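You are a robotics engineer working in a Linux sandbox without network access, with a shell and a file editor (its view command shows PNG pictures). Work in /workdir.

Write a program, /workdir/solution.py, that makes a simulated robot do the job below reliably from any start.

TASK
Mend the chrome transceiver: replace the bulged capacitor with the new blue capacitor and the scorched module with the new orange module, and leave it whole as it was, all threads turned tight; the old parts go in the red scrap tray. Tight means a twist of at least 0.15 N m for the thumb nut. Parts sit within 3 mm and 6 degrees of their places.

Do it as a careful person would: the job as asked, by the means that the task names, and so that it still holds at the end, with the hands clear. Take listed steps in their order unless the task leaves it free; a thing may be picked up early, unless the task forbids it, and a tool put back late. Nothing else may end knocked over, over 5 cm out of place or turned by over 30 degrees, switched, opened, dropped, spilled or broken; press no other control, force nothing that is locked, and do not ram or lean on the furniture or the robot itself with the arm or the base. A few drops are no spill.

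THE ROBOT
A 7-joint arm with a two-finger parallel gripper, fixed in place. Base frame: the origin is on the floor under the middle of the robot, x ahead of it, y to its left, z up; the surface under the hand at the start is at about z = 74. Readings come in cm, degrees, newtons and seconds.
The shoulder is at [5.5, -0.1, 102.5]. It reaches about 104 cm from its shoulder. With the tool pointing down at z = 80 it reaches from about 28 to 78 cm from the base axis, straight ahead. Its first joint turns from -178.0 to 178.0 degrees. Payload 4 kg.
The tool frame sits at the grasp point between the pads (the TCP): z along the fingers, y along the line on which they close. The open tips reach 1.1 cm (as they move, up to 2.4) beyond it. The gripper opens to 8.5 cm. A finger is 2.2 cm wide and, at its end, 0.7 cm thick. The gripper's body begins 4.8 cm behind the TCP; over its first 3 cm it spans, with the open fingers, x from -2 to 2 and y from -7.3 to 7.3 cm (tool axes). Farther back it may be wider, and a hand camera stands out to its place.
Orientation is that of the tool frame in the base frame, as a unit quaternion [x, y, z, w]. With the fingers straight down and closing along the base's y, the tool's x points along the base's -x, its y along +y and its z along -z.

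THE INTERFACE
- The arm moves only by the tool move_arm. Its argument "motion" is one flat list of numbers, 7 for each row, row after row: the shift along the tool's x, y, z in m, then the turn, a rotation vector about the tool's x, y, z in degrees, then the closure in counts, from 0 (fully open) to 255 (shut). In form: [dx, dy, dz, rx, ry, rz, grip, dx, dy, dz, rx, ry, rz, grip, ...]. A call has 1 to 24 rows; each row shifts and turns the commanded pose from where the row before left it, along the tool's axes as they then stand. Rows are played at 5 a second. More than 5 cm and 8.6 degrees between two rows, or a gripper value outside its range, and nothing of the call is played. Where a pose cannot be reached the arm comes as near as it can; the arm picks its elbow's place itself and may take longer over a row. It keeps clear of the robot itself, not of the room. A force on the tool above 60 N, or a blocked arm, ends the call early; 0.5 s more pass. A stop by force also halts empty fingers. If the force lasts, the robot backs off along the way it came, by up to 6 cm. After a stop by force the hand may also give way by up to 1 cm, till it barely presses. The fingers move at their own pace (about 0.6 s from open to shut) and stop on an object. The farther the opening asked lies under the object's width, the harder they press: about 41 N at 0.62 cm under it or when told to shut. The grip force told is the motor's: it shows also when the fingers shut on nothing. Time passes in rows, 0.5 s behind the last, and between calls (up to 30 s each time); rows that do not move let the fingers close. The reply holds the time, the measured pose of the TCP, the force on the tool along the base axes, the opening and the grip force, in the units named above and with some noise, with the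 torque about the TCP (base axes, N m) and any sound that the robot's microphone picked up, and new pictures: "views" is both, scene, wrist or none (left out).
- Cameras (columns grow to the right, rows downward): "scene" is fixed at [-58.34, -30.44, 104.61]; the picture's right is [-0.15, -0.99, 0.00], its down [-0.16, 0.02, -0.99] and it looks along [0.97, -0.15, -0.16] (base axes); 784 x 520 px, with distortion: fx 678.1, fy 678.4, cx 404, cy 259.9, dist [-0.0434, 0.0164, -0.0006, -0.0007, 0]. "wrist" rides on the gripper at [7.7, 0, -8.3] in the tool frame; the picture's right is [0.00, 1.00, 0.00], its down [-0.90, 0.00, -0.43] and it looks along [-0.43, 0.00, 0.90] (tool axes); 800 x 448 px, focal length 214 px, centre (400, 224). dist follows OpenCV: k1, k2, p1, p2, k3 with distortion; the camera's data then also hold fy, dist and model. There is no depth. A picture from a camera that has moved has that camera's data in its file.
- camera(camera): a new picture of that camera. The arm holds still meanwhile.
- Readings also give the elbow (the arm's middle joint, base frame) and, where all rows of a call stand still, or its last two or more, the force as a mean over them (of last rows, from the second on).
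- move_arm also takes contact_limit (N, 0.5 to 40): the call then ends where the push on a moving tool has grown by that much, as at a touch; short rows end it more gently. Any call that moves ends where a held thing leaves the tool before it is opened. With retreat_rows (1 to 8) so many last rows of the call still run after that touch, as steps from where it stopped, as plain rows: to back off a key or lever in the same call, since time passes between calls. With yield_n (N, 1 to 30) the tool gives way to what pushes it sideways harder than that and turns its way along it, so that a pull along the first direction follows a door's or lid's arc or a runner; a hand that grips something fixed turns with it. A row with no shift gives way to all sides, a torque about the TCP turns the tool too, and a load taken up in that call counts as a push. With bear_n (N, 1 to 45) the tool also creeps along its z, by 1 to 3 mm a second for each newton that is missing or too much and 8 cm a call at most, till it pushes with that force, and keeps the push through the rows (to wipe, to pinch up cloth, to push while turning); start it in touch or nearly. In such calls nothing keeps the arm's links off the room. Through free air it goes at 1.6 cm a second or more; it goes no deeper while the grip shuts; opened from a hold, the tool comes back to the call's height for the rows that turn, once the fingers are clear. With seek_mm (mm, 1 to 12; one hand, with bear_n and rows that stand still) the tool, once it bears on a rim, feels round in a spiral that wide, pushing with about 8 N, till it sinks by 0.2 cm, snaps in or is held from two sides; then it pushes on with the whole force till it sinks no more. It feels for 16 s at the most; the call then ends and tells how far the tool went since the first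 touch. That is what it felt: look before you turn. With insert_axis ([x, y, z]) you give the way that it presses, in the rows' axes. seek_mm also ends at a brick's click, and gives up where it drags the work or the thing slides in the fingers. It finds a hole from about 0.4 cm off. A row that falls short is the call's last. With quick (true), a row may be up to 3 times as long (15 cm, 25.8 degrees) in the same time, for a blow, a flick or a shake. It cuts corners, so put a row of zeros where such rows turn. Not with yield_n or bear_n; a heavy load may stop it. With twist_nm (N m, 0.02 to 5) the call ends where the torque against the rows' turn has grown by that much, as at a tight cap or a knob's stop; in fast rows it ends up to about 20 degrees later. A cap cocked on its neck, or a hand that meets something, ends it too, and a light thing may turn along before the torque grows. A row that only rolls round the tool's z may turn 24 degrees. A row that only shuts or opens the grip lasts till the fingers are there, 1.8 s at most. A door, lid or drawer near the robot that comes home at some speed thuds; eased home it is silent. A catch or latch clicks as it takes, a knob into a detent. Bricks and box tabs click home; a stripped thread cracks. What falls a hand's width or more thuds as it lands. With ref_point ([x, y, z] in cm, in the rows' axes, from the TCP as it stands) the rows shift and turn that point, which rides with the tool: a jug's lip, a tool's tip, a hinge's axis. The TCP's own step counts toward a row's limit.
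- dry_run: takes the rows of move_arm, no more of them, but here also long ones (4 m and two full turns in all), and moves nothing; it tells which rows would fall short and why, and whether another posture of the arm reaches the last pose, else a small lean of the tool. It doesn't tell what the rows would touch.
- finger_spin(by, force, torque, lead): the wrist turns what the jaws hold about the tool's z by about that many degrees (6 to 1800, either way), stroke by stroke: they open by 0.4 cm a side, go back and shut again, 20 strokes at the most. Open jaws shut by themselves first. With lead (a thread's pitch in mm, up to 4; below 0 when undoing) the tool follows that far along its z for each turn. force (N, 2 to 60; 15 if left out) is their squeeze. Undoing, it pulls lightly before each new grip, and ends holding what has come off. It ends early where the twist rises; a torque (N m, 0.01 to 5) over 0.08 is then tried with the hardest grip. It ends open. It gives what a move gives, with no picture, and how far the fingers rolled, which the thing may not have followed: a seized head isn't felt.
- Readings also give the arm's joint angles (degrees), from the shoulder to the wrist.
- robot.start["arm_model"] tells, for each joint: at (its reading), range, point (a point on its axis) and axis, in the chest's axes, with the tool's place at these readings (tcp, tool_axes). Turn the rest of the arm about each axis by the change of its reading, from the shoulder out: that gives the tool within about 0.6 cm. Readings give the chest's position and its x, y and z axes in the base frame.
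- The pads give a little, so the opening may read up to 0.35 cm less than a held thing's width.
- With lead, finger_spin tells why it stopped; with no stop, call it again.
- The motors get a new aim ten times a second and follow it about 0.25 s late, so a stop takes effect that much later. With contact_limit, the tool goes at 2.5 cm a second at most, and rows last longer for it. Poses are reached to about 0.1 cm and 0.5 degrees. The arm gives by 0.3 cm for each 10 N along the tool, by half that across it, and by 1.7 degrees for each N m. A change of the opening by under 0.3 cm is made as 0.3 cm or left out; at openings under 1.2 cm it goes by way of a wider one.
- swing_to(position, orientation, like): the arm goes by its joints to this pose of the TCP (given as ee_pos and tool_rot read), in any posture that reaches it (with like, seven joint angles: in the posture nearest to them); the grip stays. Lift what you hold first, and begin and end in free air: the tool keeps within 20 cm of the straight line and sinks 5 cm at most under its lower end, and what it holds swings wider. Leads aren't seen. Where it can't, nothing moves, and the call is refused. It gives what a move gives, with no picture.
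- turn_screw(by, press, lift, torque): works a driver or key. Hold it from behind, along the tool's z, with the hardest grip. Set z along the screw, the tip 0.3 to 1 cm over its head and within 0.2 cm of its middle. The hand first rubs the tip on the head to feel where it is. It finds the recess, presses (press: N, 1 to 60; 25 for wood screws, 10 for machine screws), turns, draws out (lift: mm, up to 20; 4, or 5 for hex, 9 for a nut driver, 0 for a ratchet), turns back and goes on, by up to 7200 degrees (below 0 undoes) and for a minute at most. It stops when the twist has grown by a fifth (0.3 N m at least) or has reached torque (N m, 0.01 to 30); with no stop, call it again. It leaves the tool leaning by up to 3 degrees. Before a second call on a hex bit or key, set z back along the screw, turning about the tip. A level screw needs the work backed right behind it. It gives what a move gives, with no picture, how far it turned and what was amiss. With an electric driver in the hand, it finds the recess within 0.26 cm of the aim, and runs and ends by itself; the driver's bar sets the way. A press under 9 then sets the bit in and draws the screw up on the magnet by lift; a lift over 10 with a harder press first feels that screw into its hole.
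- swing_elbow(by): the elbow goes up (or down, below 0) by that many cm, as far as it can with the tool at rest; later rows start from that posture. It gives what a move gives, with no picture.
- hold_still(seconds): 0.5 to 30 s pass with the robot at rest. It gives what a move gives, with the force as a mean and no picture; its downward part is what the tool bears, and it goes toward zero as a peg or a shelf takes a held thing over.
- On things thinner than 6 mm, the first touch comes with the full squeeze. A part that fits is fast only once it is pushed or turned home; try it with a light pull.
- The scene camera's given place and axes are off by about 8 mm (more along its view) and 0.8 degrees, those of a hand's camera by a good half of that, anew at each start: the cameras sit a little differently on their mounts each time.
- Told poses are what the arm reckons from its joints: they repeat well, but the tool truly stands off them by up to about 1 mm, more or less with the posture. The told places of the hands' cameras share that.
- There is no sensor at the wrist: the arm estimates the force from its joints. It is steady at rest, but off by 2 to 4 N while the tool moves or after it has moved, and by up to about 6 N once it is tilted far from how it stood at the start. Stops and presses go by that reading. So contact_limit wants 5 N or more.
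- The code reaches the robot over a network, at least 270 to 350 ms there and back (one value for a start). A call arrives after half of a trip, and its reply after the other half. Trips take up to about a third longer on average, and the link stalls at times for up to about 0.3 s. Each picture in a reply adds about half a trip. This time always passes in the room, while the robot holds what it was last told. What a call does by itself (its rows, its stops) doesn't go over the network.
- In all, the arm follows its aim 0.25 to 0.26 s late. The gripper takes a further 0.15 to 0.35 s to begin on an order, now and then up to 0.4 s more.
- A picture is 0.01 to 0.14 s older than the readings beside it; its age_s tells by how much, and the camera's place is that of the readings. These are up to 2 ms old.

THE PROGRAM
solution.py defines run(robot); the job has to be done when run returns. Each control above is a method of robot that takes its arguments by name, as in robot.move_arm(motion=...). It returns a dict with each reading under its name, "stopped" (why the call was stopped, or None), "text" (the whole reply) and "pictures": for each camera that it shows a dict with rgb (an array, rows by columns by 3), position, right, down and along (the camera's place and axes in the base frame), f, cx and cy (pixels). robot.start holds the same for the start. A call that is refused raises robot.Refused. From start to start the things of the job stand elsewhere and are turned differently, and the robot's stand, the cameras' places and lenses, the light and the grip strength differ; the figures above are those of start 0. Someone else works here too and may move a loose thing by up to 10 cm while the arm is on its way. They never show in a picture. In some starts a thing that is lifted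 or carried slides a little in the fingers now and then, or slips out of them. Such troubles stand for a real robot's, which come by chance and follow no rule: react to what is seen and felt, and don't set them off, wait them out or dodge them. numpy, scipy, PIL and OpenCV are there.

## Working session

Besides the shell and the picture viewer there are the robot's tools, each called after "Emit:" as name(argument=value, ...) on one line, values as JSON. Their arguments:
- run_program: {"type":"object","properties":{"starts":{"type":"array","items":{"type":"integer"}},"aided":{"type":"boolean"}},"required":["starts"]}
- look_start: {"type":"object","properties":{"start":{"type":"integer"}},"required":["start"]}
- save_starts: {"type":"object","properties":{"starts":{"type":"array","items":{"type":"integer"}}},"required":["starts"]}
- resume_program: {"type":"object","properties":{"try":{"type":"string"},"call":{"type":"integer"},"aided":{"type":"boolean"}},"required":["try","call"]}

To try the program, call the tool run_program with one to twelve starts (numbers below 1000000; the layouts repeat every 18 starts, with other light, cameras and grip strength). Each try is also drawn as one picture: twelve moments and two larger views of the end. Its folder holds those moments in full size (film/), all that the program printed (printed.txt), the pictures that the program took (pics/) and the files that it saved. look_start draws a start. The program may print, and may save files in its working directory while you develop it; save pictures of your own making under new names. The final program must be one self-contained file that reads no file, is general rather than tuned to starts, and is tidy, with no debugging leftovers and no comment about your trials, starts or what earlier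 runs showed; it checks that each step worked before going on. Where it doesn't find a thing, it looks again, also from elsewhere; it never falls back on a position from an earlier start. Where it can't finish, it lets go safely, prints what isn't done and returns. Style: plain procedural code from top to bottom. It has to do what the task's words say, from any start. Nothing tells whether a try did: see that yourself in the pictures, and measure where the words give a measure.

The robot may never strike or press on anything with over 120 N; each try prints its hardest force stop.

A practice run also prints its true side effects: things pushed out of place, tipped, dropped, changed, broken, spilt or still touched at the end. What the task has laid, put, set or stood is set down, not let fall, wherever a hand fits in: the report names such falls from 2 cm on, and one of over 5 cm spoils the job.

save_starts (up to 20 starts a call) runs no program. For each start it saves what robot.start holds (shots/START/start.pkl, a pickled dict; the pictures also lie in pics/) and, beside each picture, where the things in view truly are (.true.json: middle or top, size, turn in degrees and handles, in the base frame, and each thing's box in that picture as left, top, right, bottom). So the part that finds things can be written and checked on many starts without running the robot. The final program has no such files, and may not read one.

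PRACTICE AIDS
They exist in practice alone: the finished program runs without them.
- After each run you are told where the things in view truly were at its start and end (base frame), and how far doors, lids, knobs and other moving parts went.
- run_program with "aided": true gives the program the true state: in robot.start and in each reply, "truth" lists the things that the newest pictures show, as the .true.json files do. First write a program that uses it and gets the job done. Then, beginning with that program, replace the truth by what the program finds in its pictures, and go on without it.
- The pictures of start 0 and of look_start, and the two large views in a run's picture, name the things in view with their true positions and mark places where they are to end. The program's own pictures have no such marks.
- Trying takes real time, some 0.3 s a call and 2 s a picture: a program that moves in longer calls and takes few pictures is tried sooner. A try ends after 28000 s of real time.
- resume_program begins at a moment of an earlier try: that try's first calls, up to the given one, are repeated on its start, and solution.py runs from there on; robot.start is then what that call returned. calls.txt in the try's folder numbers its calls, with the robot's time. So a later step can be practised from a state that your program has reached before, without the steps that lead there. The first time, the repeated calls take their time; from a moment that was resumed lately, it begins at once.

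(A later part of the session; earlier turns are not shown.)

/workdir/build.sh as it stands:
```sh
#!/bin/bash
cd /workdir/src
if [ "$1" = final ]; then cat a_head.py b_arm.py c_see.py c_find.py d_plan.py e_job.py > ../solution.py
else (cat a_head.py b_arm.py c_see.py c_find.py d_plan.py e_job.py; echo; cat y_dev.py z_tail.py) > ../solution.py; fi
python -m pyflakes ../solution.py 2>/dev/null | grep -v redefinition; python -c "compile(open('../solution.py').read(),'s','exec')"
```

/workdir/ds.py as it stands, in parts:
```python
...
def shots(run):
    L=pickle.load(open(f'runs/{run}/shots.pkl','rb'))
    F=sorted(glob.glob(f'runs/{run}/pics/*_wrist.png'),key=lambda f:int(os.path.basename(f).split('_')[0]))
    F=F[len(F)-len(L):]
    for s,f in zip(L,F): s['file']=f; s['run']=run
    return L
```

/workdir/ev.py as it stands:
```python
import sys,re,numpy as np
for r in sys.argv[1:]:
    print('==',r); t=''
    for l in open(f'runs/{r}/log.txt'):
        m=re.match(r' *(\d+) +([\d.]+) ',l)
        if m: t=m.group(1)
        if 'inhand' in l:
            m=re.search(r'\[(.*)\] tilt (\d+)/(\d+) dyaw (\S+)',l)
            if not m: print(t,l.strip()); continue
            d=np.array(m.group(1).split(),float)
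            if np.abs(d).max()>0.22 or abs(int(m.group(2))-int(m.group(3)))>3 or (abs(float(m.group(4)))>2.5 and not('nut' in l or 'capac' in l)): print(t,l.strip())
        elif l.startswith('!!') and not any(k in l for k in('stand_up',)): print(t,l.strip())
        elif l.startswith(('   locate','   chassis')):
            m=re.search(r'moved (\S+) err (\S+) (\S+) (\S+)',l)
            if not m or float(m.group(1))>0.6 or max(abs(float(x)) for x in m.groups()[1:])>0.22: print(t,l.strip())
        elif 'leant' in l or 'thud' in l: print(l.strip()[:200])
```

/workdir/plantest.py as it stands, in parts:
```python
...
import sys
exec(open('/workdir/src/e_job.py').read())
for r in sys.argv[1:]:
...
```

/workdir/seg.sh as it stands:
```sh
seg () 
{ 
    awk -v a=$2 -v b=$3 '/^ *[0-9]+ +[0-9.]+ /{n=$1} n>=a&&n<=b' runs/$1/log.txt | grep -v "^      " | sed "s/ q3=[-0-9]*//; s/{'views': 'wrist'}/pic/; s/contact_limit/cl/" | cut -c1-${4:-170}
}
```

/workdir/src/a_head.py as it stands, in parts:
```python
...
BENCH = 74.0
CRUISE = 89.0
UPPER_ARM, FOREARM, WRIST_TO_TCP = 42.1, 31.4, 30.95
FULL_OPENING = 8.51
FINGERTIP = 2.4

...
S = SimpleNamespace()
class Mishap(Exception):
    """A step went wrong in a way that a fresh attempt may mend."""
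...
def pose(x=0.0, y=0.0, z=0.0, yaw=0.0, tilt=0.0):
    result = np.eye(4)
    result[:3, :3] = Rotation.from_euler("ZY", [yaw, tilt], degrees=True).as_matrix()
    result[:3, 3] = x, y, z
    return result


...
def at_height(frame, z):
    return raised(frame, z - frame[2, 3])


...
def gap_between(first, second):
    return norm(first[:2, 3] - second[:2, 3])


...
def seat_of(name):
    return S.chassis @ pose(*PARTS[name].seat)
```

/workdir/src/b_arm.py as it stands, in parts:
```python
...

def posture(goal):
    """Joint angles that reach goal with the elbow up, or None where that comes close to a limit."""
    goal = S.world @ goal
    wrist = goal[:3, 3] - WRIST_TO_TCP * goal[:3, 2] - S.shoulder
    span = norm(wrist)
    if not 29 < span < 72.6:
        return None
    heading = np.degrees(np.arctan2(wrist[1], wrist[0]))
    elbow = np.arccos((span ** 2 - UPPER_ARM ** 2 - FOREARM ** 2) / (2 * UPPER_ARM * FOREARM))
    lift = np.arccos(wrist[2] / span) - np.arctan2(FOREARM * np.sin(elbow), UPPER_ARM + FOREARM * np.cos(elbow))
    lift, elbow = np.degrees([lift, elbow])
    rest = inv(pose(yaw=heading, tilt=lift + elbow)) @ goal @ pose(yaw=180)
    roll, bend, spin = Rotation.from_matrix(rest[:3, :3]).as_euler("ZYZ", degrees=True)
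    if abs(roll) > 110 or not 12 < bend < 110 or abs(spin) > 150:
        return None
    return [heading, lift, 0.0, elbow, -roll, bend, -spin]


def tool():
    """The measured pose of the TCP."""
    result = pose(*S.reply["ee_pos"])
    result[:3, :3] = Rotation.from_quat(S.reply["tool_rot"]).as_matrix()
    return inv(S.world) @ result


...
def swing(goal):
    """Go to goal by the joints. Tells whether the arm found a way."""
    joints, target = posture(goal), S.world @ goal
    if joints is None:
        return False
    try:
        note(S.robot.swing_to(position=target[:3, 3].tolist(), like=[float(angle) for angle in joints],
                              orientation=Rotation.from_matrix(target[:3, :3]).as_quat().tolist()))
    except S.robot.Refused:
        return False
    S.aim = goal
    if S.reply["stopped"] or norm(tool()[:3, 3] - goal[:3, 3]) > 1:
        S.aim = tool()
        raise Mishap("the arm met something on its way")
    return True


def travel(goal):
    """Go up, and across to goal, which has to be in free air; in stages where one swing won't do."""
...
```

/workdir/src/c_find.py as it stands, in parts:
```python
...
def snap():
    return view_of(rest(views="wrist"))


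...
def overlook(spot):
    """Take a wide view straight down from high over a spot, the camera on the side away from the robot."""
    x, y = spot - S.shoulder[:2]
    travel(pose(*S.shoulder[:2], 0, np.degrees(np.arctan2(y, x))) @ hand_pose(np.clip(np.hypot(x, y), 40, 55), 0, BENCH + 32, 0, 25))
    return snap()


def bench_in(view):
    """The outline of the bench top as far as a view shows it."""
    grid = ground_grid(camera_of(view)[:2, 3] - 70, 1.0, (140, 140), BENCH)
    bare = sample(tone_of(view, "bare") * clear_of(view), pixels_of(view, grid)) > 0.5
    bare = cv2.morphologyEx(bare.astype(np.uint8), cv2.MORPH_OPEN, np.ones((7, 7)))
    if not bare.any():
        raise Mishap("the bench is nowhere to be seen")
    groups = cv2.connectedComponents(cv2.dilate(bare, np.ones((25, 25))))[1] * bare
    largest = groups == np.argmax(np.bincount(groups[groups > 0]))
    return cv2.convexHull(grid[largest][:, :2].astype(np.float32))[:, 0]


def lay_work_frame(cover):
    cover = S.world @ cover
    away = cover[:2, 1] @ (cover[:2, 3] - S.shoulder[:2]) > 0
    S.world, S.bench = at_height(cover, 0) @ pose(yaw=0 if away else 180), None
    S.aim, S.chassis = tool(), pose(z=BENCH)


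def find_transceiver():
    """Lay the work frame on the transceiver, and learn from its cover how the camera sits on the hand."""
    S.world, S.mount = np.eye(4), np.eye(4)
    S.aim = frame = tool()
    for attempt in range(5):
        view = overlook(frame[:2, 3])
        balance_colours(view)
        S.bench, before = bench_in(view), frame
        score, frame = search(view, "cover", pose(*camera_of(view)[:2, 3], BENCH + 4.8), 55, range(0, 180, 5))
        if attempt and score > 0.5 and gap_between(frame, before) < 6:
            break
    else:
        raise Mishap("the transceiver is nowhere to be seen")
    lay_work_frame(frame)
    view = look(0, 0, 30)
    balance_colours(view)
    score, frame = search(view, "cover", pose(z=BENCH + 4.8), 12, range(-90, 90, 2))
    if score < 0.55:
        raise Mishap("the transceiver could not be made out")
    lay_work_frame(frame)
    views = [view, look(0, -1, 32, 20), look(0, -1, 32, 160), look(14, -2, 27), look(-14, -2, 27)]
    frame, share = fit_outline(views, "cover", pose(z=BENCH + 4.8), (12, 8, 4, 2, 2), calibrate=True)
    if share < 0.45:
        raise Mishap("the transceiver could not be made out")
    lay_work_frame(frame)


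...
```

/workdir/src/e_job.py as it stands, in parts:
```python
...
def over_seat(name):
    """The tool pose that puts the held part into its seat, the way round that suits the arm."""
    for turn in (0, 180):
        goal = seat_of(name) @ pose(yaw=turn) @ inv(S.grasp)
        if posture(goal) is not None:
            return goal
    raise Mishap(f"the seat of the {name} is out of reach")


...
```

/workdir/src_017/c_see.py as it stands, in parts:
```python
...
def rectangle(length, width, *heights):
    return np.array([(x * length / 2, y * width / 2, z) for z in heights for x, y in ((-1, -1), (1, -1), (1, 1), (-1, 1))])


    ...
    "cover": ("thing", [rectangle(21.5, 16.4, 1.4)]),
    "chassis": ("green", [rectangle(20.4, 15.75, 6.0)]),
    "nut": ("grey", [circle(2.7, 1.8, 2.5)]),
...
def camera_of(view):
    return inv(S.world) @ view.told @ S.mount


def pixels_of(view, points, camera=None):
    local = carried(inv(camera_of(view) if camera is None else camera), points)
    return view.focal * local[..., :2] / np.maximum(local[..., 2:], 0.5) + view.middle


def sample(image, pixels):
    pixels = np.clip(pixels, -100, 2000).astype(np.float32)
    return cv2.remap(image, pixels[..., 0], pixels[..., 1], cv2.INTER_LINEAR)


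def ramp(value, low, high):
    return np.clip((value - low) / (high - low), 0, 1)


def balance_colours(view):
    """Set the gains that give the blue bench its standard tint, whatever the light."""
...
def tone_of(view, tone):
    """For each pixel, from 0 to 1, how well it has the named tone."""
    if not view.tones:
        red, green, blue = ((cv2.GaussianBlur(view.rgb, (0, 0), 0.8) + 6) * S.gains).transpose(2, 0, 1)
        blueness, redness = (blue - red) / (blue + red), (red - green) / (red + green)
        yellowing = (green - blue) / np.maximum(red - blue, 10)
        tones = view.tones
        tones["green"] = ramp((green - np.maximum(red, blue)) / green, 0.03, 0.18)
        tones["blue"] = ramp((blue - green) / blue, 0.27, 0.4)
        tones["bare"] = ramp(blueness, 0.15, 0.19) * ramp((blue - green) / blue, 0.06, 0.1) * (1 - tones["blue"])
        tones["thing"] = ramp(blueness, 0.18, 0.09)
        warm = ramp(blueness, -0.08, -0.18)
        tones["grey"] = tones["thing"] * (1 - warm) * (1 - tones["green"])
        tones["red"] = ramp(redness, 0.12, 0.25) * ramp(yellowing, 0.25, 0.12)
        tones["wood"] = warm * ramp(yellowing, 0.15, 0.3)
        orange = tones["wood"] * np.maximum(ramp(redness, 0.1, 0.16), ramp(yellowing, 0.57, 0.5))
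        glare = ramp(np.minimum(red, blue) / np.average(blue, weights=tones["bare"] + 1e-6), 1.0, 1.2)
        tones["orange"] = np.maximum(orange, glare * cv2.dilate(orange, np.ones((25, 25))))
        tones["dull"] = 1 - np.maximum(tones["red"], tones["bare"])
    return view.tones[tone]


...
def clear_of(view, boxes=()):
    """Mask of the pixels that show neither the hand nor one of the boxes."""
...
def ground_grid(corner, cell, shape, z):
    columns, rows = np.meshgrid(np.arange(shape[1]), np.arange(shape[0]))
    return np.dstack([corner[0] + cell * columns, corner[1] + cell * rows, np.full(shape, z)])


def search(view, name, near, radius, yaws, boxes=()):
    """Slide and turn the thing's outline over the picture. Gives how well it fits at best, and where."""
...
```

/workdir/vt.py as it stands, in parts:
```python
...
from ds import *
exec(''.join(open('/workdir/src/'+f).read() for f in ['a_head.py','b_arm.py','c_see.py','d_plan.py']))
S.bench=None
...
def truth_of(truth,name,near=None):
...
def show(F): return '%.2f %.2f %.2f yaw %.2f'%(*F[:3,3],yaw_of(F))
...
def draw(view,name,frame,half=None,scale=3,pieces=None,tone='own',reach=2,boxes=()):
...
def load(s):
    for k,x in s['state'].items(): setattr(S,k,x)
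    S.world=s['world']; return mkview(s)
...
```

View /workdir/v/a.png

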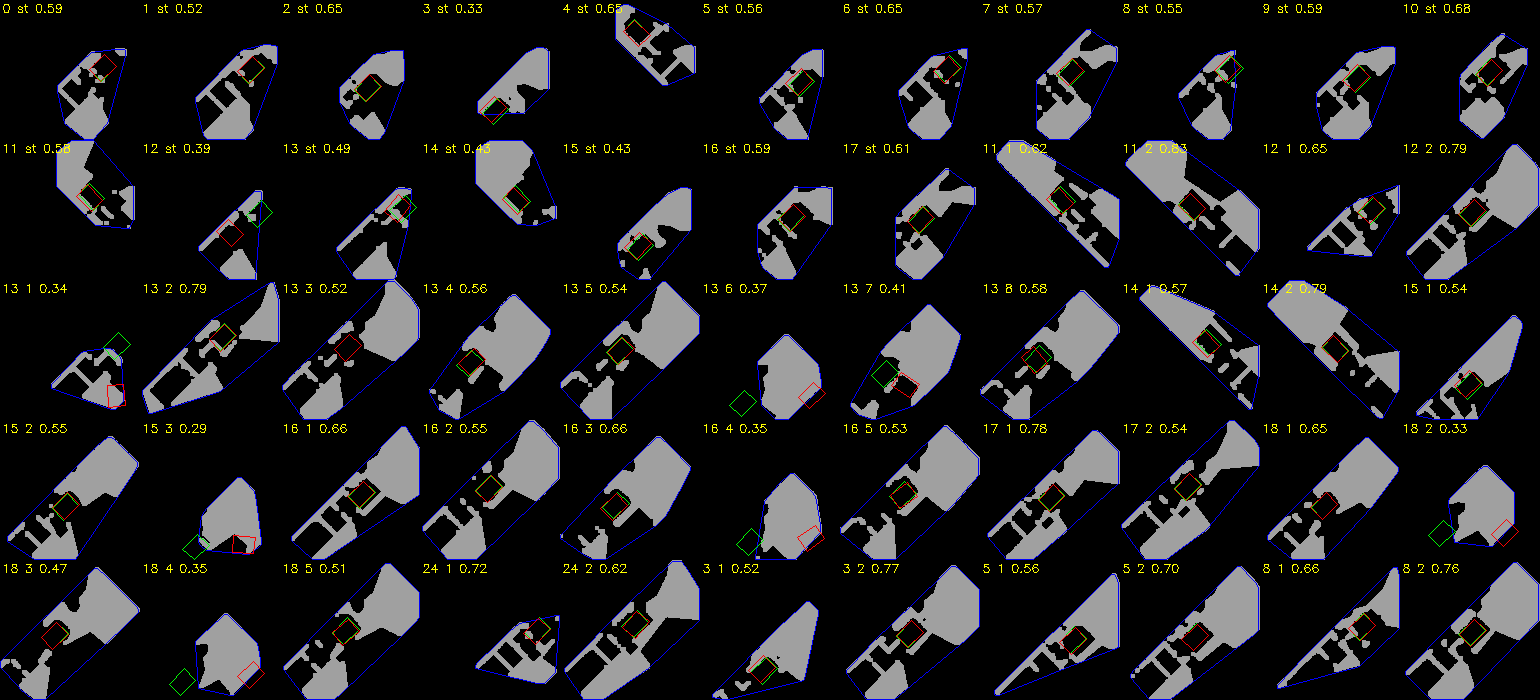

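```bash
cd /workdir && cat > sub.py <<'E'
def sub(p,*pairs):
    p='/workdir/src/'+p; s=open(p).read()
    for a,b in pairs:
        assert s.count(a)==1,(p,a,s.count(a))
        s=s.replace(a,b)
    open(p,'w').write(s)
def between(p,a,b,new):
    p='/workdir/src/'+p; s=open(p).read(); i=s.index(a); j=s.index(b,i) if b else len(s)
    open(p,'w').write(s[:i]+new+s[j:])
E
python - <<'E'
from sub import *
sub('c_see.py',
('''        glare = ramp(np.minimum(red, blue) / np.average(blue, weights=tones["bare"] + 1e-6), 1.0, 1.2)
''','''        level = np.average(blue, weights=tones["bare"] + 1e-6)
        glare = ramp(np.minimum(red, blue) / level, 1.0, 1.2)
        tones["bench"] = tones["bare"] * ramp((blue - green) / blue, 0.26, 0.22) * ramp(blue / level, 0.45, 0.6)
        tones["dim"] = tones["grey"] * (1 - 0.7 * ramp(np.minimum(red, blue) / level, 1.1, 1.35))
'''),
('''    "chassis": (''','''    "far cover": ("dim", [rectangle(21.5, 16.4, 1.4)]),
    "chassis": ('''))
between('c_find.py','def bench_in','def lay_work','''def bench_in(view):
    """The outline of the bench top as far as a view shows it."""
    grid = ground_grid(camera_of(view)[:2, 3] - 70, 1.0, (140, 140), BENCH)
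    bare = sample(tone_of(view, "bench") * clear_of(view), pixels_of(view, grid)) > 0.5
    bare = cv2.morphologyEx(bare.astype(np.uint8), cv2.MORPH_OPEN, np.ones((4, 4)))
    return cv2.convexHull(grid[bare > 0][:, :2].astype(np.float32))[:, 0] if bare.any() else np.zeros((3, 2))


''')
between('c_find.py','    S.aim = frame = tool()','    lay_work_frame(frame)','''    S.aim, view, before = tool(), snap(), None
    for attempt in range(5):
        balance_colours(view)
        S.bench = bench_in(view)
        score, frame = search(view, "far cover", pose(*camera_of(view)[:2, 3], BENCH + 4.8), 55, range(0, 180, 5))
        if score > 0.42 and before is not None and gap_between(frame, before) < 8:
            break
        way, before = frame[:2, 3] - S.aim[:2, 3], frame
        view = overlook(S.aim[:2, 3] + way * (1 if score > 0.45 else min(1, 6 * attempt / norm(way))))
    else:
        raise Mishap("the transceiver is nowhere to be seen")
''')
E
./build.sh; . seg.sh; seg 023_start8 36 70 150
```

```text
  36   90.9 move_  22.84 -13.89  89.02 y  90 l  6 w8.51 F[0 0 0] pic 
  37   92.8 swing  32.86 -13.89  88.98 y  90 l  6 w8.51 F[-3  0  0]  
  38   94.0 move_  32.86 -13.88  89.00 y  90 l  6 w8.51 F[-2 -1 -1] pic 
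  39   96.2 swing  32.89 -13.93  92.98 y  90 l  0 w8.51 F[-1 -1  0]  
  40   98.2 swing  37.14  -7.99  92.95 y  90 l  0 w8.51 F[-2 -1 -1]  
!! stand_up a place was out of reach
>> stand_up new capacitor
  41  101.2 swing  22.84 -13.94  89.02 y  90 l  6 w8.51 F[0 1 0]  
  42  102.5 move_  22.80 -13.92  88.98 y  90 l  6 w8.51 F[-1  1  0] pic 
  43  104.5 swing  32.89 -13.84  88.96 y  90 l  6 w8.51 F[-1 -1  0]  
  44  105.7 move_  32.84 -13.85  88.97 y  90 l  6 w8.51 F[-2  0  0] pic 
  45  109.7 swing  41.49  -2.33  88.96 y 134 l 14 w8.51 F[ 1 -1 -1]  
  46  111.0 move_  41.49  -2.34  88.97 y 134 l 14 w8.51 F[ 1 -1 -2] pic 
  47  115.9 swing  21.85 -22.44  88.99 y 134 l  6 w8.51 F[ 1  1 -1]  
  48  117.1 move_  21.83 -22.43  89.00 y 134 l  6 w8.51 F[ 1  1 -1] pic 
   locate new capacitor 28.88 -6.18 74.90 yaw -136.0 moved 0.2 err -0.12 -0.03 -0.00 dyaw -1.0 tilt 90/90
>> take_up new capacitor
  49  121.0 swing  23.05 -13.83  88.99 y  90 l  6 w8.51 F[ 0 -2  0]  
  50  122.2 move_  23.05 -13.84  89.01 y  90 l  6 w8.51 F[ 0 -2  0] pic 
  51  124.1 swing  32.85 -13.94  88.99 y  90 l  6 w8.51 F[0 0 0]  
  52  125.3 move_  32.85 -13.93  89.01 y  90 l  6 w8.51 F[-1 -1  1] pic 
  53  127.5 swing  32.86 -13.96  92.98 y  90 l  0 w8.51 F[-1 -2 -1]  
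  54  129.5 swing  37.16  -8.04  92.99 y  90 l  0 w8.51 F[-1 -1  0]  
!! take_up a place was out of reach
!! stand_up a place was out of reach
>> stand_up new capacitor
  55  132.6 swing  22.96 -13.82  88.99 y  90 l  6 w8.51 F[0 1 0]  
  56  133.8 move_  22.99 -13.81  88.99 y  90 l  6 w8.51 F[0 1 0] pic 
  57  135.7 swing  32.93 -13.92  88.93 y  90 l  6 w8.51 F[ 0 -1  0]  
  58  136.9 move_  32.86 -13.91  88.96 y  90 l  6 w8.51 F[ 0 -1  0] pic 
  59  139.1 swing  32.82 -13.91  92.99 y  90 l  0 w8.51 F[ 0 -1 -2]  
  60  141.2 swing  37.16  -8.08  92.97 y  90 l  0 w8.51 F[-2 -2 -1]  
!! stand_up a place was out of reach
>> stand_up new capacitor
  61  144.2 swing  23.02 -13.79  89.04 y  90 l  6 w8.51 F[ 0  0 -1]  
  62  145.4 move_  23.01 -13.80  89.02 y  90 l  6 w8.51 F[ 0  0 -1] pic 
  63  147.3 swing  32.86 -13.91  88.95 y  90 l  6 w8.51 F[-2 -1 -1]  
  64  148.6 move_  32.82 -13.93  89.04 y  90 l  6 w8.51 F[-2  0  0] pic 
  65  152.7 swing  41.54  -2.40  89.00 y 134 l 14 w8.51 F[ 0  0 -1]  
  66  153.9 move_  41.53  -2.40  89.02 y 134 l 14 w8.51 F[ 0  1 -2] pic 
  67  158.8 swing  21.82 -22.49  88.97 y 134 l  6 w8.51 F[ 1 -1 -1]  
  68  160.1 move_  21.85 -22.48  88.99 y 134 l  6 w8.51 F[ 1  0 -2] pic 
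   locate new capacitor 28.89 -6.20 74.90 yaw -135.9 moved 0.0 err -0.11 -0.06 -0.00 dyaw -0.9 tilt 90/90
>> take_up new capacitor
  69  163.9 swing  23.04 -13.83  88.98 y  90 l  6 w8.51 F[-1  0 -1]  
  70  165.1 move_  23.05 -13.83  89.00 y  90 l  6 w8.51 F[-1  0 -1] pic 
```

```bash
cd /workdir && python - <<'E'
from sub import *
sub('b_arm.py',
('def posture(goal):','def posture(goal, stretch=71.3):'),
('29 < span < 72.6','29 < span < stretch'),
('joints, target = posture(goal), S.world @ goal','joints, target = posture(goal, FULL_STRETCH), S.world @ goal'))
sub('a_head.py',('FULL_OPENING = 8.51\n','FULL_STRETCH = 72.8\nFULL_OPENING = 8.51\n'))
sub('e_job.py',('        if posture(goal) is not None:\n            return goal','        if posture(at_height(goal, CRUISE), FULL_STRETCH) is not None:\n            return goal'))
sub('c_find.py',('''            if posture(goal) is not None:
                travel(at_height(goal, max(goal[2, 3], CRUISE)))
''','''            goal = at_height(goal, max(goal[2, 3], CRUISE))
            if posture(goal) is not None:
                travel(goal)
'''))
E
grep -n "install right nut" runs/023_start3/log.txt | head -3; awk '/>> install right nut/{c++} c>=1&&c<=2' runs/023_start3/log.txt | cut -c1-130 | grep -v "pic\|wrist" | head -60; grep "locate right nut" runs/023_start3/log.txt
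```

```text
641:>> install right nut
667:>> install right nut
797:>> install right nut
>> install right nut
 355 1239.7 swing   0.01  -6.81  92.93 y  90 l  6 w0.00 F[-1  2  1] q3=2  
      search cover 0.87 -0.38 -0.05 78.80 yaw 0.1
      fit cover 0.93 0.00 0.03 78.80 yaw -0.2
   chassis 0.00 0.03 74.00 yaw -0.2 moved 0.09 err 0.03 0.04 -0.00 dyaw -0.4 tilt 0/0
>> take_up right nut
 357 1243.9 swing -21.88  -7.80  89.01 y  90 l  6 w0.00 F[1 2 0] q3=1  
      search right nut 0.94 -16.97 -0.99 74.00 yaw -0.0
 359 1247.1 swing -11.88  -7.81  89.03 y  90 l  6 w0.00 F[-1  2  0] q3=1  
      search right nut 0.94 -16.97 -0.99 74.00 yaw -0.0
      search right nut 0.90 -16.87 -0.99 74.00 yaw -0.0
      fit right nut 1.00 -16.90 -1.00 73.96 yaw 2.6
      fit right nut 0.94 -16.89 -1.00 74.00 yaw 2.6
   locate right nut -16.89 -1.00 74.00 yaw -177.4 moved 0.0 err 0.12 0.04 0.05 dyaw -18.5 tilt 0/0
 361 1250.7 move_ -11.94  -7.80  89.01 y  90 l  6 w3.88 F[-2  2  0] q3=1  
 362 1254.7 swing -16.95  -1.01  89.04 y 152 l  0 w3.88 F[1 1 0] q3=0  
 363 1256.0 move_ -16.86  -0.99  80.70 y 153 l  0 w3.88 F[0 1 0] q3=0  
 364 1258.6 move_ -16.91  -1.01  77.16 y 153 l  0 w3.88 F[0 1 2] q3=0 {'contact_limit': 6} 
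 365 1260.4 move_ -16.91  -1.02  77.15 y 153 l  0 w0.00 F[0 1 2] q3=0  
 366 1262.4 move_ -16.91  -1.02  77.15 y 153 l  0 w3.48 F[0 1 2] q3=0  
!! take_up the fingers did not get the right nut
!! install the fingers did not get the right nut
 367 1263.9 move_ -16.93  -1.01  88.97 y 153 l  0 w3.48 F[-1  2  0] q3=0  
>> install right nut
 368 1267.2 swing   0.04  -6.76  92.93 y  90 l  6 w3.48 F[-1  2  1] q3=2  
      search cover 0.87 -0.37 0.03 78.80 yaw -0.2
      fit cover 0.91 -0.03 0.05 78.80 yaw -0.4
   chassis -0.03 0.05 74.00 yaw -0.4 moved 0.04 err -0.00 0.05 -0.00 dyaw -0.5 tilt 0/0
>> take_up right nut
 370 1271.3 swing -21.96  -7.78  88.96 y  90 l  6 w3.48 F[1 1 1] q3=1  
      search right nut 0.75 -20.49 8.00 74.00 yaw -0.0
 372 1274.7 swing -15.48  -0.74  88.95 y  90 l  6 w3.48 F[0 1 1] q3=1  
 374 1277.9 swing -25.51  -0.76  89.02 y  90 l  6 w3.48 F[0 1 1] q3=0  
      search right nut 0.72 -20.59 8.20 74.00 yaw -0.0
      search right nut 0.75 -20.29 8.30 74.00 yaw -0.0
      fit right nut 0.46 -20.34 8.24 73.78 yaw -1.6
      fit right nut 0.42 -20.34 8.27 74.00 yaw -7.4
 376 1282.0 swing -21.86 -13.85  89.01 y  90 l  6 w3.48 F[-1  1  1] q3=0  
      search right nut 0.25 -13.39 -19.00 74.00 yaw -0.0
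 378 1287.2 swing  21.99  -8.77 100.93 y  90 l  6 w3.48 F[-1  2  1] q3=2  
      search right nut 0.47 32.10 -8.40 74.00 yaw -0.0
 380 1291.0 swing  27.08 -15.21  89.01 y  90 l  6 w3.48 F[0 2 1] q3=1  
      search right nut 0.37 32.30 -12.20 74.00 yaw -0.0
 382 1295.1 swing  -0.04 -12.78 100.99 y  90 l  6 w3.48 F[0 2 0] q3=0  
      search right nut 0.74 -20.20 8.20 74.00 yaw -0.0
 384 1299.2 swing -25.22  -0.82  88.93 y  90 l  6 w3.48 F[1 2 1] q3=1  
      search right nut 0.72 -20.50 8.20 74.00 yaw -0.0
 386 1302.3 swing -15.51  -0.81  88.97 y  90 l  6 w3.48 F[-1  2  0] q3=0  
      search right nut 0.72 -20.50 8.20 74.00 yaw -0.0
      search right nut 0.75 -20.30 8.30 74.00 yaw -0.0
      fit right nut 0.37 -20.33 8.25 73.69 yaw 0.1
      fit right nut 0.37 -20.33 8.27 74.00 yaw -4.3
 388 1305.7 swing -22.03  -8.78 100.98 y  90 l  6 w3.48 F[ 0  3 -1] q3=1  
      search right nut 0.74 -20.50 8.20 74.00 yaw -0.0
 390 1309.3 swing -25.46  -0.75  88.99 y  90 l  6 w3.48 F[-1  1  1] q3=2  
      search right nut 0.71 -20.50 8.20 74.00 yaw -0.0
 392 1312.3 swing -15.53  -0.78  89.00 y  90 l  6 w3.48 F[-1  2  0] q3=1  
      search right nut 0.71 -20.50 8.20 74.00 yaw -0.0
      search right nut 0.75 -20.30 8.30 74.00 yaw -0.0
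      fit right nut 0.44 -20.32 8.27 73.77 yaw -2.9
   locate right nut -16.87 -0.99 74.00 yaw -177.2 moved 0.1 err 0.13 0.04 0.05 dyaw -18.4 tilt 0/0
   locate right nut -16.89 -1.00 74.00 yaw -177.4 moved 0.0 err 0.12 0.04 0.05 dyaw -18.5 tilt 0/0
   locate right nut -20.34 8.26 74.00 yaw 173.1 moved 9.9 err 0.01 0.05 -0.05 dyaw 19.9 tilt 90/0
```

```bash
cd /workdir && cat > t7.py <<'E'
from vt import *
L=shots('023_start3')
ims=[]
for c in (371,373,375):
    s=[s for s in L if s['call']==c][0]; v=load(s)
    F,t=truth_of(s['truth'],'right nut',pose(-20,8,74)); print(t,show(F))
    ims.append(draw(v,'right nut',pose(-20.34,8.27,74),half=40,scale=4))
grid(ims,3)
E
python t7.py; grep -n "locate right nut -20" -B3 -A12 runs/023_start3/log.txt | cut -c1-150 | head -30
```

```text
{'name': 'thumb nut', 'centre': [63.2, -41.6, 75.3], 'size': [2.7, 2.7, 2.5], 'yaw': 108.0, 'tilt': 90, 'foot_top_z': [73.6, 77.0]} -20.35 8.22 74.05 yaw 63.15
{'name': 'thumb nut', 'centre': [63.2, -41.6, 75.3], 'size': [2.7, 2.7, 2.5], 'yaw': 108.0, 'tilt': 90, 'foot_top_z': [73.6, 77.0]} -20.35 8.22 74.05 yaw 63.15
{'name': 'thumb nut', 'centre': [63.2, -41.6, 75.3], 'size': [2.7, 2.7, 2.5], 'yaw': 108.0, 'tilt': 90, 'foot_top_z': [73.6, 77.0]} -20.35 8.22 74.05 yaw 63.15
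715-      search right nut 0.75 -20.30 8.30 74.00 yaw -0.0
716-      fit right nut 0.44 -20.32 8.27 73.77 yaw -2.9
717-      fit right nut 0.52 -20.34 8.26 74.00 yaw -6.9
718:   locate right nut -20.34 8.26 74.00 yaw 173.1 moved 9.9 err 0.01 0.05 -0.05 dyaw 19.9 tilt 90/0
719- 394 1315.5 move_ -15.52  -0.77  89.00 y  90 l  6 w3.88 F[-1  2  0] q3=1  
720- 395 1324.0 swing -20.47   7.98  89.02 y-112 l 12 w3.88 F[0 0 0] q3=0  
721- 396 1325.5 move_ -20.47   7.95  80.62 y-112 l 12 w3.88 F[0 2 0] q3=0  
722- 397 1328.2 move_ -20.44   7.95  77.14 y-112 l 12 w3.88 F[0 2 1] q3=0 {'contact_limit': 6} 
723- 398 1329.7 move_ -20.45   7.98  77.18 y-112 l 12 w2.52 F[0 2 1] q3=0  
724- 399 1331.2 move_ -20.47   7.93  89.01 y-112 l 12 w2.48 F[1 2 0] q3=-2  
725->> park right nut
726->> free_spot right nut
727- 400 1332.6 move_ -20.47   7.95  88.99 y-112 l 12 w2.52 F[0 1 1] q3=-2 {'views': 'wrist'} 
728-   inhand lifted right nut [ 0.02  0.11 -0.25] tilt 90/0 dyaw -0.9 w 2.52
729- 401 1335.1 swing -17.13  -0.30  88.95 y-120 l 12 w2.52 F[ 0  2 -1] q3=0  
730- 402 1336.3 move_ -17.20  -0.29  80.72 y-120 l 12 w2.52 F[0 1 0] q3=0  
```

View /workdir/v/a.png

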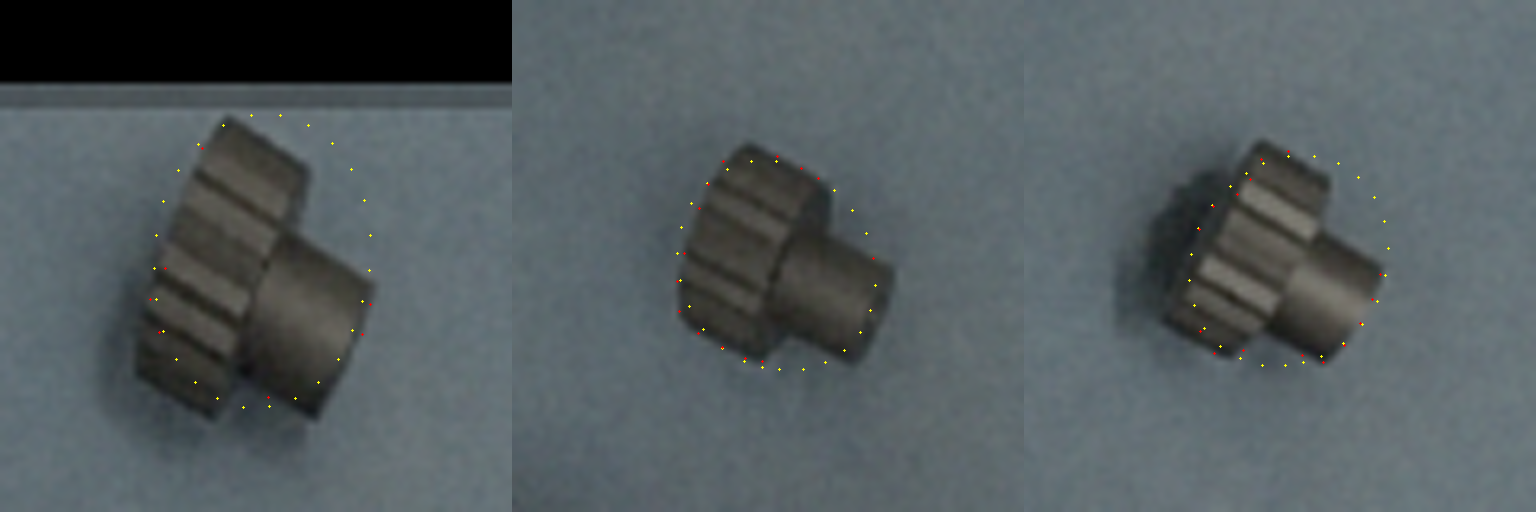

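```bash
cd /workdir && awk '/>> install new module/{c++} c>=1&&c<=2' runs/023_start18/log.txt | cut -c1-200 | grep -v "^      " | sed "s/ q3=[-0-9]*//" | head -42; cat > t7.py <<'E'
from vt import *
L=shots('023_start18')
s=L[-1]; v=load(s)
F,t=truth_of(s['truth'],'new module'); print(t,show(F), show(seat_of('new module')))
a=cv2.imread(s['file'])[40:260,270:530]; cv2.imwrite('v/a.png',cv2.resize((255*(a/255)**0.7).astype(np.uint8),None,fx=3.5,fy=3.5,interpolation=cv2.INTER_CUBIC))
E
python t7.py
```

```text
>> install new module
 276 1078.3 swing  -0.02  -6.82  93.00 y  90 l  6 w2.99 F[3 1 0]  
 277 1079.7 move_  -0.03  -6.82  92.89 y  90 l  6 w2.99 F[1 1 0] {'views': 'wrist'} 
   chassis 0.00 -0.06 74.00 yaw 0.1 moved 0.03 err 0.15 0.01 0.00 dyaw 0.1 tilt 0/0
>> take_up new module
 278 1081.8 swing   8.64  -6.71  88.98 y  90 l  6 w2.99 F[2 1 0]  
 279 1083.1 move_   8.64  -6.71  88.99 y  90 l  6 w2.99 F[2 1 0] {'views': 'wrist'} 
 280 1085.3 swing  18.79  -6.78  88.95 y  90 l  6 w2.99 F[ 1 -1  0]  
 281 1086.6 move_  18.74  -6.78  88.97 y  90 l  6 w2.99 F[ 1 -1  1] {'views': 'wrist'} 
   locate new module 13.65 0.05 74.00 yaw 31.9 moved 0.0 err 0.08 0.11 0.00 dyaw -0.1 tilt 0/0
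 282 1089.4 move_  18.75  -6.78  88.96 y  90 l  6 w3.28 F[ 1 -1  1]  
 283 1093.7 swing  14.78   0.80  89.03 y  32 l 24 w3.28 F[2 0 1]  
 284 1095.3 move_  14.74   0.84  80.84 y  32 l 24 w3.28 F[ 1  1 -2]  
 285 1098.1 move_  14.80   0.81  77.35 y  32 l 24 w3.28 F[ 2  1 -3] {'contact_limit': 6} 
 286 1099.6 move_  14.81   0.81  77.38 y  32 l 24 w2.02 F[ 1  0 -1]  
 287 1101.1 move_  14.78   0.75  88.94 y  32 l 24 w2.02 F[ 0  1 -2]  
>> park new module
>> free_spot new module
 288 1102.5 move_  14.80   0.75  88.91 y  32 l 24 w2.02 F[-1  1 -3] {'views': 'wrist'} 
   inhand lifted new module [-0.11  0.01 -0.03] tilt 0/0 dyaw -0.1 w 2.02
 289 1105.6 swing  20.41 -15.93  88.99 y   0 l 24 w2.02 F[1 0 0]  
 290 1107.0 move_  20.38 -15.93  80.85 y   0 l 24 w2.02 F[2 3 1]  
 291 1112.2 move_  20.43 -15.97  77.35 y   0 l 24 w2.02 F[ 1  1 -1] {'contact_limit': 6} STOP
   set_down new module -0.03
 292 1113.7 move_  20.43 -15.97  77.34 y   0 l 24 w2.99 F[ 1  1 -2]  
 293 1115.2 move_  20.39 -16.00  89.03 y   0 l 24 w2.99 F[ 0  1 -1]  
 294 1118.6 swing   0.03  -6.82  92.92 y  90 l  6 w2.99 F[ 1  2 -2]  
 295 1120.0 move_   0.04  -6.80  92.91 y  90 l  6 w2.99 F[ 1  2 -2] {'views': 'wrist'} 
   chassis -0.02 -0.04 74.00 yaw 0.1 moved 0.03 err 0.13 0.03 0.00 dyaw 0.0 tilt 0/0
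>> take_up new module
 296 1123.3 swing  14.06 -22.82  89.03 y  90 l  6 w2.99 F[-1  1 -2]  
 297 1124.5 move_  14.03 -22.78  89.02 y  90 l  6 w2.99 F[-1  1 -3] {'views': 'wrist'} 
 298 1126.8 swing  24.17 -22.68  88.98 y  90 l  6 w2.99 F[0 1 0]  
 299 1128.1 move_  24.11 -22.67  88.99 y  90 l  6 w2.99 F[-1  0  0] {'views': 'wrist'} 
   locate new module 19.03 -15.84 74.00 yaw 0.4 moved 0.2 err 0.15 0.12 0.00 dyaw 0.3 tilt 0/0
 300 1130.6 move_  24.11 -22.67  88.98 y  90 l  6 w3.28 F[-1  1  0]  
 301 1137.0 swing  19.01 -15.87  88.98 y   0 l  0 w3.28 F[1 0 0]  
 302 1138.3 move_  19.05 -15.78  80.92 y   0 l  0 w3.28 F[1 1 0]  
 303 1141.0 move_  19.01 -15.85  77.50 y   0 l  0 w3.28 F[ 1  0 -3] {'contact_limit': 6} 
 304 1142.7 move_  19.00 -15.86  77.49 y   0 l  0 w2.02 F[ 1  0 -2]  
 305 1144.1 move_  18.97 -15.82  88.97 y   0 l  0 w2.02 F[ 0  0 -1]  
>> snap_in new module
{'name': 'orange module', 'centre': [39.0, -45.4, 76.0], 'size': [3.0, 2.0, 2.4], 'yaw': -135.0, 'tilt': 90, 'foot_top_z': [75.0, 77.0]} -0.58 3.75 74.80 yaw 0.05 3.97 1.20 75.00 yaw -179.93
```

View /workdir/v/a.png

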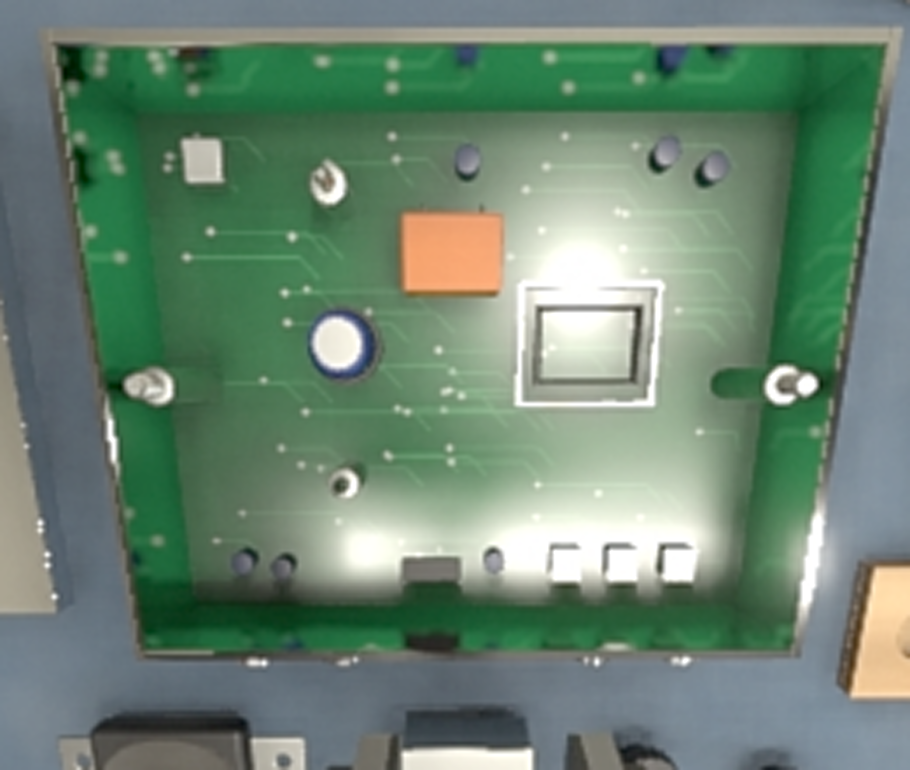

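```bash
cd /workdir && . seg.sh; seg 023_start18 305 311 260; grep -h "slipped" -B4 runs/017_start1/log.txt | cut -c1-220 | head -8; for k in touch_seat sits_home set_down; do echo == $k; cat runs/023_*/log.txt | grep "^   $k" | awk '{v=$NF; $1="";$NF=""; a[$0]=a[$0]" "v} END{for(k in a) print k":"a[k]}' | sort; done; grep -h "^   feel_in" runs/023_*/log.txt | sort | cut -c11-
```

```text
 305 1144.1 move_  18.97 -15.82  88.97 y   0 l  0 w2.02 F[ 0  0 -1]  
>> snap_in new module
 306 1145.4 move_  19.01 -15.83  88.97 y   0 l  0 w2.02 F[ 1  0 -2] pic 
   inhand lifted new module [-0.15  0.01 -0.02] tilt 0/0 dyaw 0.3 w 2.02
 307 1153.7 swing   4.79   0.62  88.97 y 173 l  0 w0.00 F[ 1  0 -1]  STOP heard: thud stopped: the held thing left the tool; the commanded pose is now the measured one
!! snap_in the new module slipped out of the fingers
!! install the new module slipped out of the fingers
 308 1154.8 move_   4.82   0.62  88.98 y 173 l  0 w0.00 F[ 1  1 -1]  
>> install new module
>> take_out new module
 309 1160.1 swing  -0.01  -6.82  92.94 y  90 l  6 w0.00 F[ 1  2 -3]  
 310 1161.5 move_  -0.00  -6.83  92.92 y  90 l  6 w0.00 F[ 1  2 -2] pic 
   chassis -0.01 -0.03 74.00 yaw 0.1 moved 0.01 err 0.14 0.03 0.00 dyaw 0.0 tilt 0/0
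 311 1163.6 move_  -0.00  -6.83  92.93 y  90 l  6 w2.99 F[ 1  2 -2]  
 369 1207.8 move_ -25.95   0.18  82.63 y 180 l  0 w2.60 F[-1  0  0] q3=0  
 370 1210.4 move_ -26.00   0.18  79.07 y 180 l  0 w2.60 F[-1 -1  2] q3=0 {'contact_limit': 6} 
 371 1212.0 move_ -25.99   0.18  79.08 y 180 l  0 w1.39 F[-2 -1  1] q3=-1  
 372 1213.4 move_ -25.96   0.18  88.99 y 180 l  0 w0.00 F[-2 -1  1] q3=-1  STOP
!! take_up the cover slipped out of the fingers
== touch_seat
 can : 0.13 0.13 0.12 0.11 0.46 0.09 0.05 0.14
 cover : -0.01 -0.02 -0.01 -0.00 0.03 0.02 -0.00
 left nut : 0.61 1.12 0.71 1.05 1.14 1.08
 new capacitor : 0.50 0.32 0.49 0.30 0.70 0.35 0.12 0.35
 new module : 0.75 0.73 0.38 0.62 0.38 0.51 0.82
 right nut : 0.61 1.18 0.57 1.01 1.05 1.11
 speaker : 0.02 -0.02 1.10 -0.03 0.80 -0.01 0.01
== sits_home
 can : 0.09 0.07 0.04 0.04 0.05 0.04 -0.60 0.10
 cover : 0.01 -0.01 -0.02 -0.03 -0.03 -0.06 0.02
 left nut : 0.02 -0.00 -0.03 -0.04 -0.05 0.02
 new capacitor : 0.04 0.02 -0.00 -0.00 -0.00 -0.02 -0.01 0.01
 new module : 0.08 0.01 -0.03 -0.05 -0.04 -0.04 0.02
 right nut : 0.03 0.01 -0.03 -0.04 -0.05 0.02
 speaker : 0.01 -0.00 -0.04 -0.04 -0.04 -0.05 0.00
== set_down
 can : 0.01 0.00 0.01 -0.01 0.55 -0.00 0.01 -0.02 -0.00
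 cover : -0.00 0.01 -0.03 -0.01 -0.00 -0.00 0.02 0.02
 left nut : -0.00 -0.00 -0.04 0.04 -0.09 -0.01 -0.06 0.01
 new capacitor : 0.05 -0.09 0.08 -0.04 -0.16 0.11 -0.00 0.09 0.06 -0.01
 new module : 0.02 -0.03 0.01
 old capacitor : -0.00 -0.01 -0.01 -0.02 -0.04 -0.00 -0.17 -0.16
 old module : -0.03 -0.03 -0.02 -0.04 0.51 -0.01 -0.10 -0.09
 right nut : -0.05 0.01 0.06 -0.01 -0.02 0.03 -0.07 -0.11 -0.02
 speaker : -0.01 0.02 0.01 0.01 0.02 0.04 -0.01 -0.02
 can True  sank 0.39 left 0.07 14s
 left nut True  sank 0.49 left 0.56 10s
 left nut True  sank 0.51 left 0.57 7s
 left nut True  sank 0.53 left 0.59 6s
 left nut True  sank 0.55 left 0.59 7s
 new capacitor True snap sank 0.13 left -0.01 10s
 new capacitor True snap sank 0.31 left -0.01 10s
 new capacitor True snap sank 0.34 left -0.02 5s
 new capacitor True snap sank 0.34 left 0.01 5s
 new capacitor True snap sank 0.37 left -0.02 5s
 new capacitor True snap sank 0.44 left 0.26 6s
 new capacitor True snap sank 0.54 left -0.05 6s
 new capacitor True snap sank 0.59 left -0.09 7s
 new module True snap sank 0.42 left -0.04 13s
 new module True snap sank 0.42 left -0.04 8s
 new module True snap sank 0.57 left -0.06 8s
 new module True snap sank 0.65 left -0.03 7s
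 new module True snap sank 0.73 left 0.02 6s
 new module True snap sank 0.75 left -0.02 5s
 new module True snap sank 0.82 left 0.00 5s
 right nut True  sank 0.42 left 0.59 9s
 right nut True  sank 0.47 left 0.58 9s
 right nut True  sank 0.49 left 0.62 11s
 right nut True  sank 0.63 left 0.55 6s
 speaker False  sank 0.82 left -0.02 20s
 speaker True  sank 1.11 left -0.01 5s
```

```bash
cd /workdir && python ev.py 023_start{5,11,12,14,17,24,3} | cut -c1-130
```

```text
== 023_start5
308 !! install the can is not home
== 023_start11
== 023_start12
24 locate tray 19.12 2.15 74.00 yaw 160.8 moved 0.4 err 0.24 -0.05 -0.00 dyaw -0.3 tilt 0/0
95 locate right nut -15.84 3.05 74.00 yaw -178.0 moved 0.2 err 0.28 -0.02 0.05 dyaw 11.9 tilt 0/0
130 locate left nut -15.92 -7.85 74.00 yaw 177.7 moved 0.2 err 0.26 0.04 0.05 dyaw -32.3 tilt 0/0
201 locate tray 19.14 2.16 74.00 yaw 160.6 moved 0.0 err 0.26 -0.04 -0.00 dyaw -0.4 tilt 0/0
210 locate tray 19.13 2.15 74.00 yaw 160.7 moved 0.0 err 0.25 -0.05 -0.00 dyaw -0.4 tilt 0/0
259 locate tray 19.12 2.18 74.00 yaw 160.7 moved 0.0 err 0.24 -0.02 -0.00 dyaw -0.4 tilt 0/0
344 inhand lifted cover [ 0.23 -0.03 -0.04] tilt 0/0 dyaw -0.0 w 1.39
360 locate right nut -15.84 3.05 74.00 yaw -179.2 moved 0.0 err 0.28 -0.02 0.05 dyaw 10.7 tilt 0/0
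367 inhand lifted right nut [ 0.3  -0.03 -0.05] tilt 1/0 dyaw -18.5 w 2.67
369 inhand hover right nut [ 0.23 -0.14 -0.03] tilt 1/0 dyaw -19.1 w 2.67
404 locate left nut -15.91 -7.83 74.00 yaw -173.6 moved 0.0 err 0.27 0.06 0.05 dyaw -23.7 tilt 0/0
411 inhand lifted left nut [ 0.23 -0.06  0.03] tilt 0/0 dyaw 37.6 w 2.73
432 chassis 0.04 0.03 74.00 yaw -0.1 moved 0.05 err 0.24 -0.02 0.00 dyaw -0.2 tilt 0/0
== 023_start14
197 inhand lifted old capacitor [-0.26  0.06  0.05] tilt 0/0 dyaw -0.4 w 1.79
== 023_start17
== 023_start24
66 locate new capacitor 0.09 -15.70 74.90 yaw 179.5 moved 0.3 err -0.04 0.24 0.00 dyaw -0.6 tilt 90/90
74 locate new capacitor 0.09 -15.70 74.90 yaw 179.6 moved 0.0 err -0.04 0.24 0.00 dyaw -0.5 tilt 90/90
116 inhand lifted right nut [0.23 0.05 0.02] tilt 0/0 dyaw 23.5 w 2.72
151 inhand lifted left nut [ 0.25 -0.01 -0.03] tilt 0/0 dyaw -0.2 w 2.72
414 chassis 0.04 0.13 74.00 yaw -0.1 moved 0.12 err 0.07 0.29 0.00 dyaw -0.2 tilt 0/0
446 chassis 0.06 0.15 74.00 yaw 0.0 moved 0.02 err 0.03 0.23 0.00 dyaw -0.1 tilt 0/0
490 chassis 0.05 0.16 74.00 yaw -0.0 moved 0.04 err 0.01 0.24 0.00 dyaw -0.1 tilt 0/0
== 023_start3
366 !! take_up the fingers did not get the right nut
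366 !! install the fingers did not get the right nut
393 locate right nut -20.34 8.26 74.00 yaw 173.1 moved 9.9 err 0.01 0.05 -0.05 dyaw 19.9 tilt 90/0
400 inhand lifted right nut [ 0.02  0.11 -0.25] tilt 90/0 dyaw -0.9 w 2.52
433 !! take_up the right nut is nowhere to be seen
433 !! install the right nut is nowhere to be seen
459 !! take_up the right nut is nowhere to be seen
459 !! install the right nut is nowhere to be seen
485 !! take_up the right nut is nowhere to be seen
485 !! install the right nut is nowhere to be seen
513 !! take_up the right nut is nowhere to be seen
513 !! install the right nut is nowhere to be seen
539 !! take_up the right nut is nowhere to be seen
539 !! install the right nut is nowhere to be seen
567 !! take_up the right nut is nowhere to be seen
567 !! install the right nut is nowhere to be seen
```

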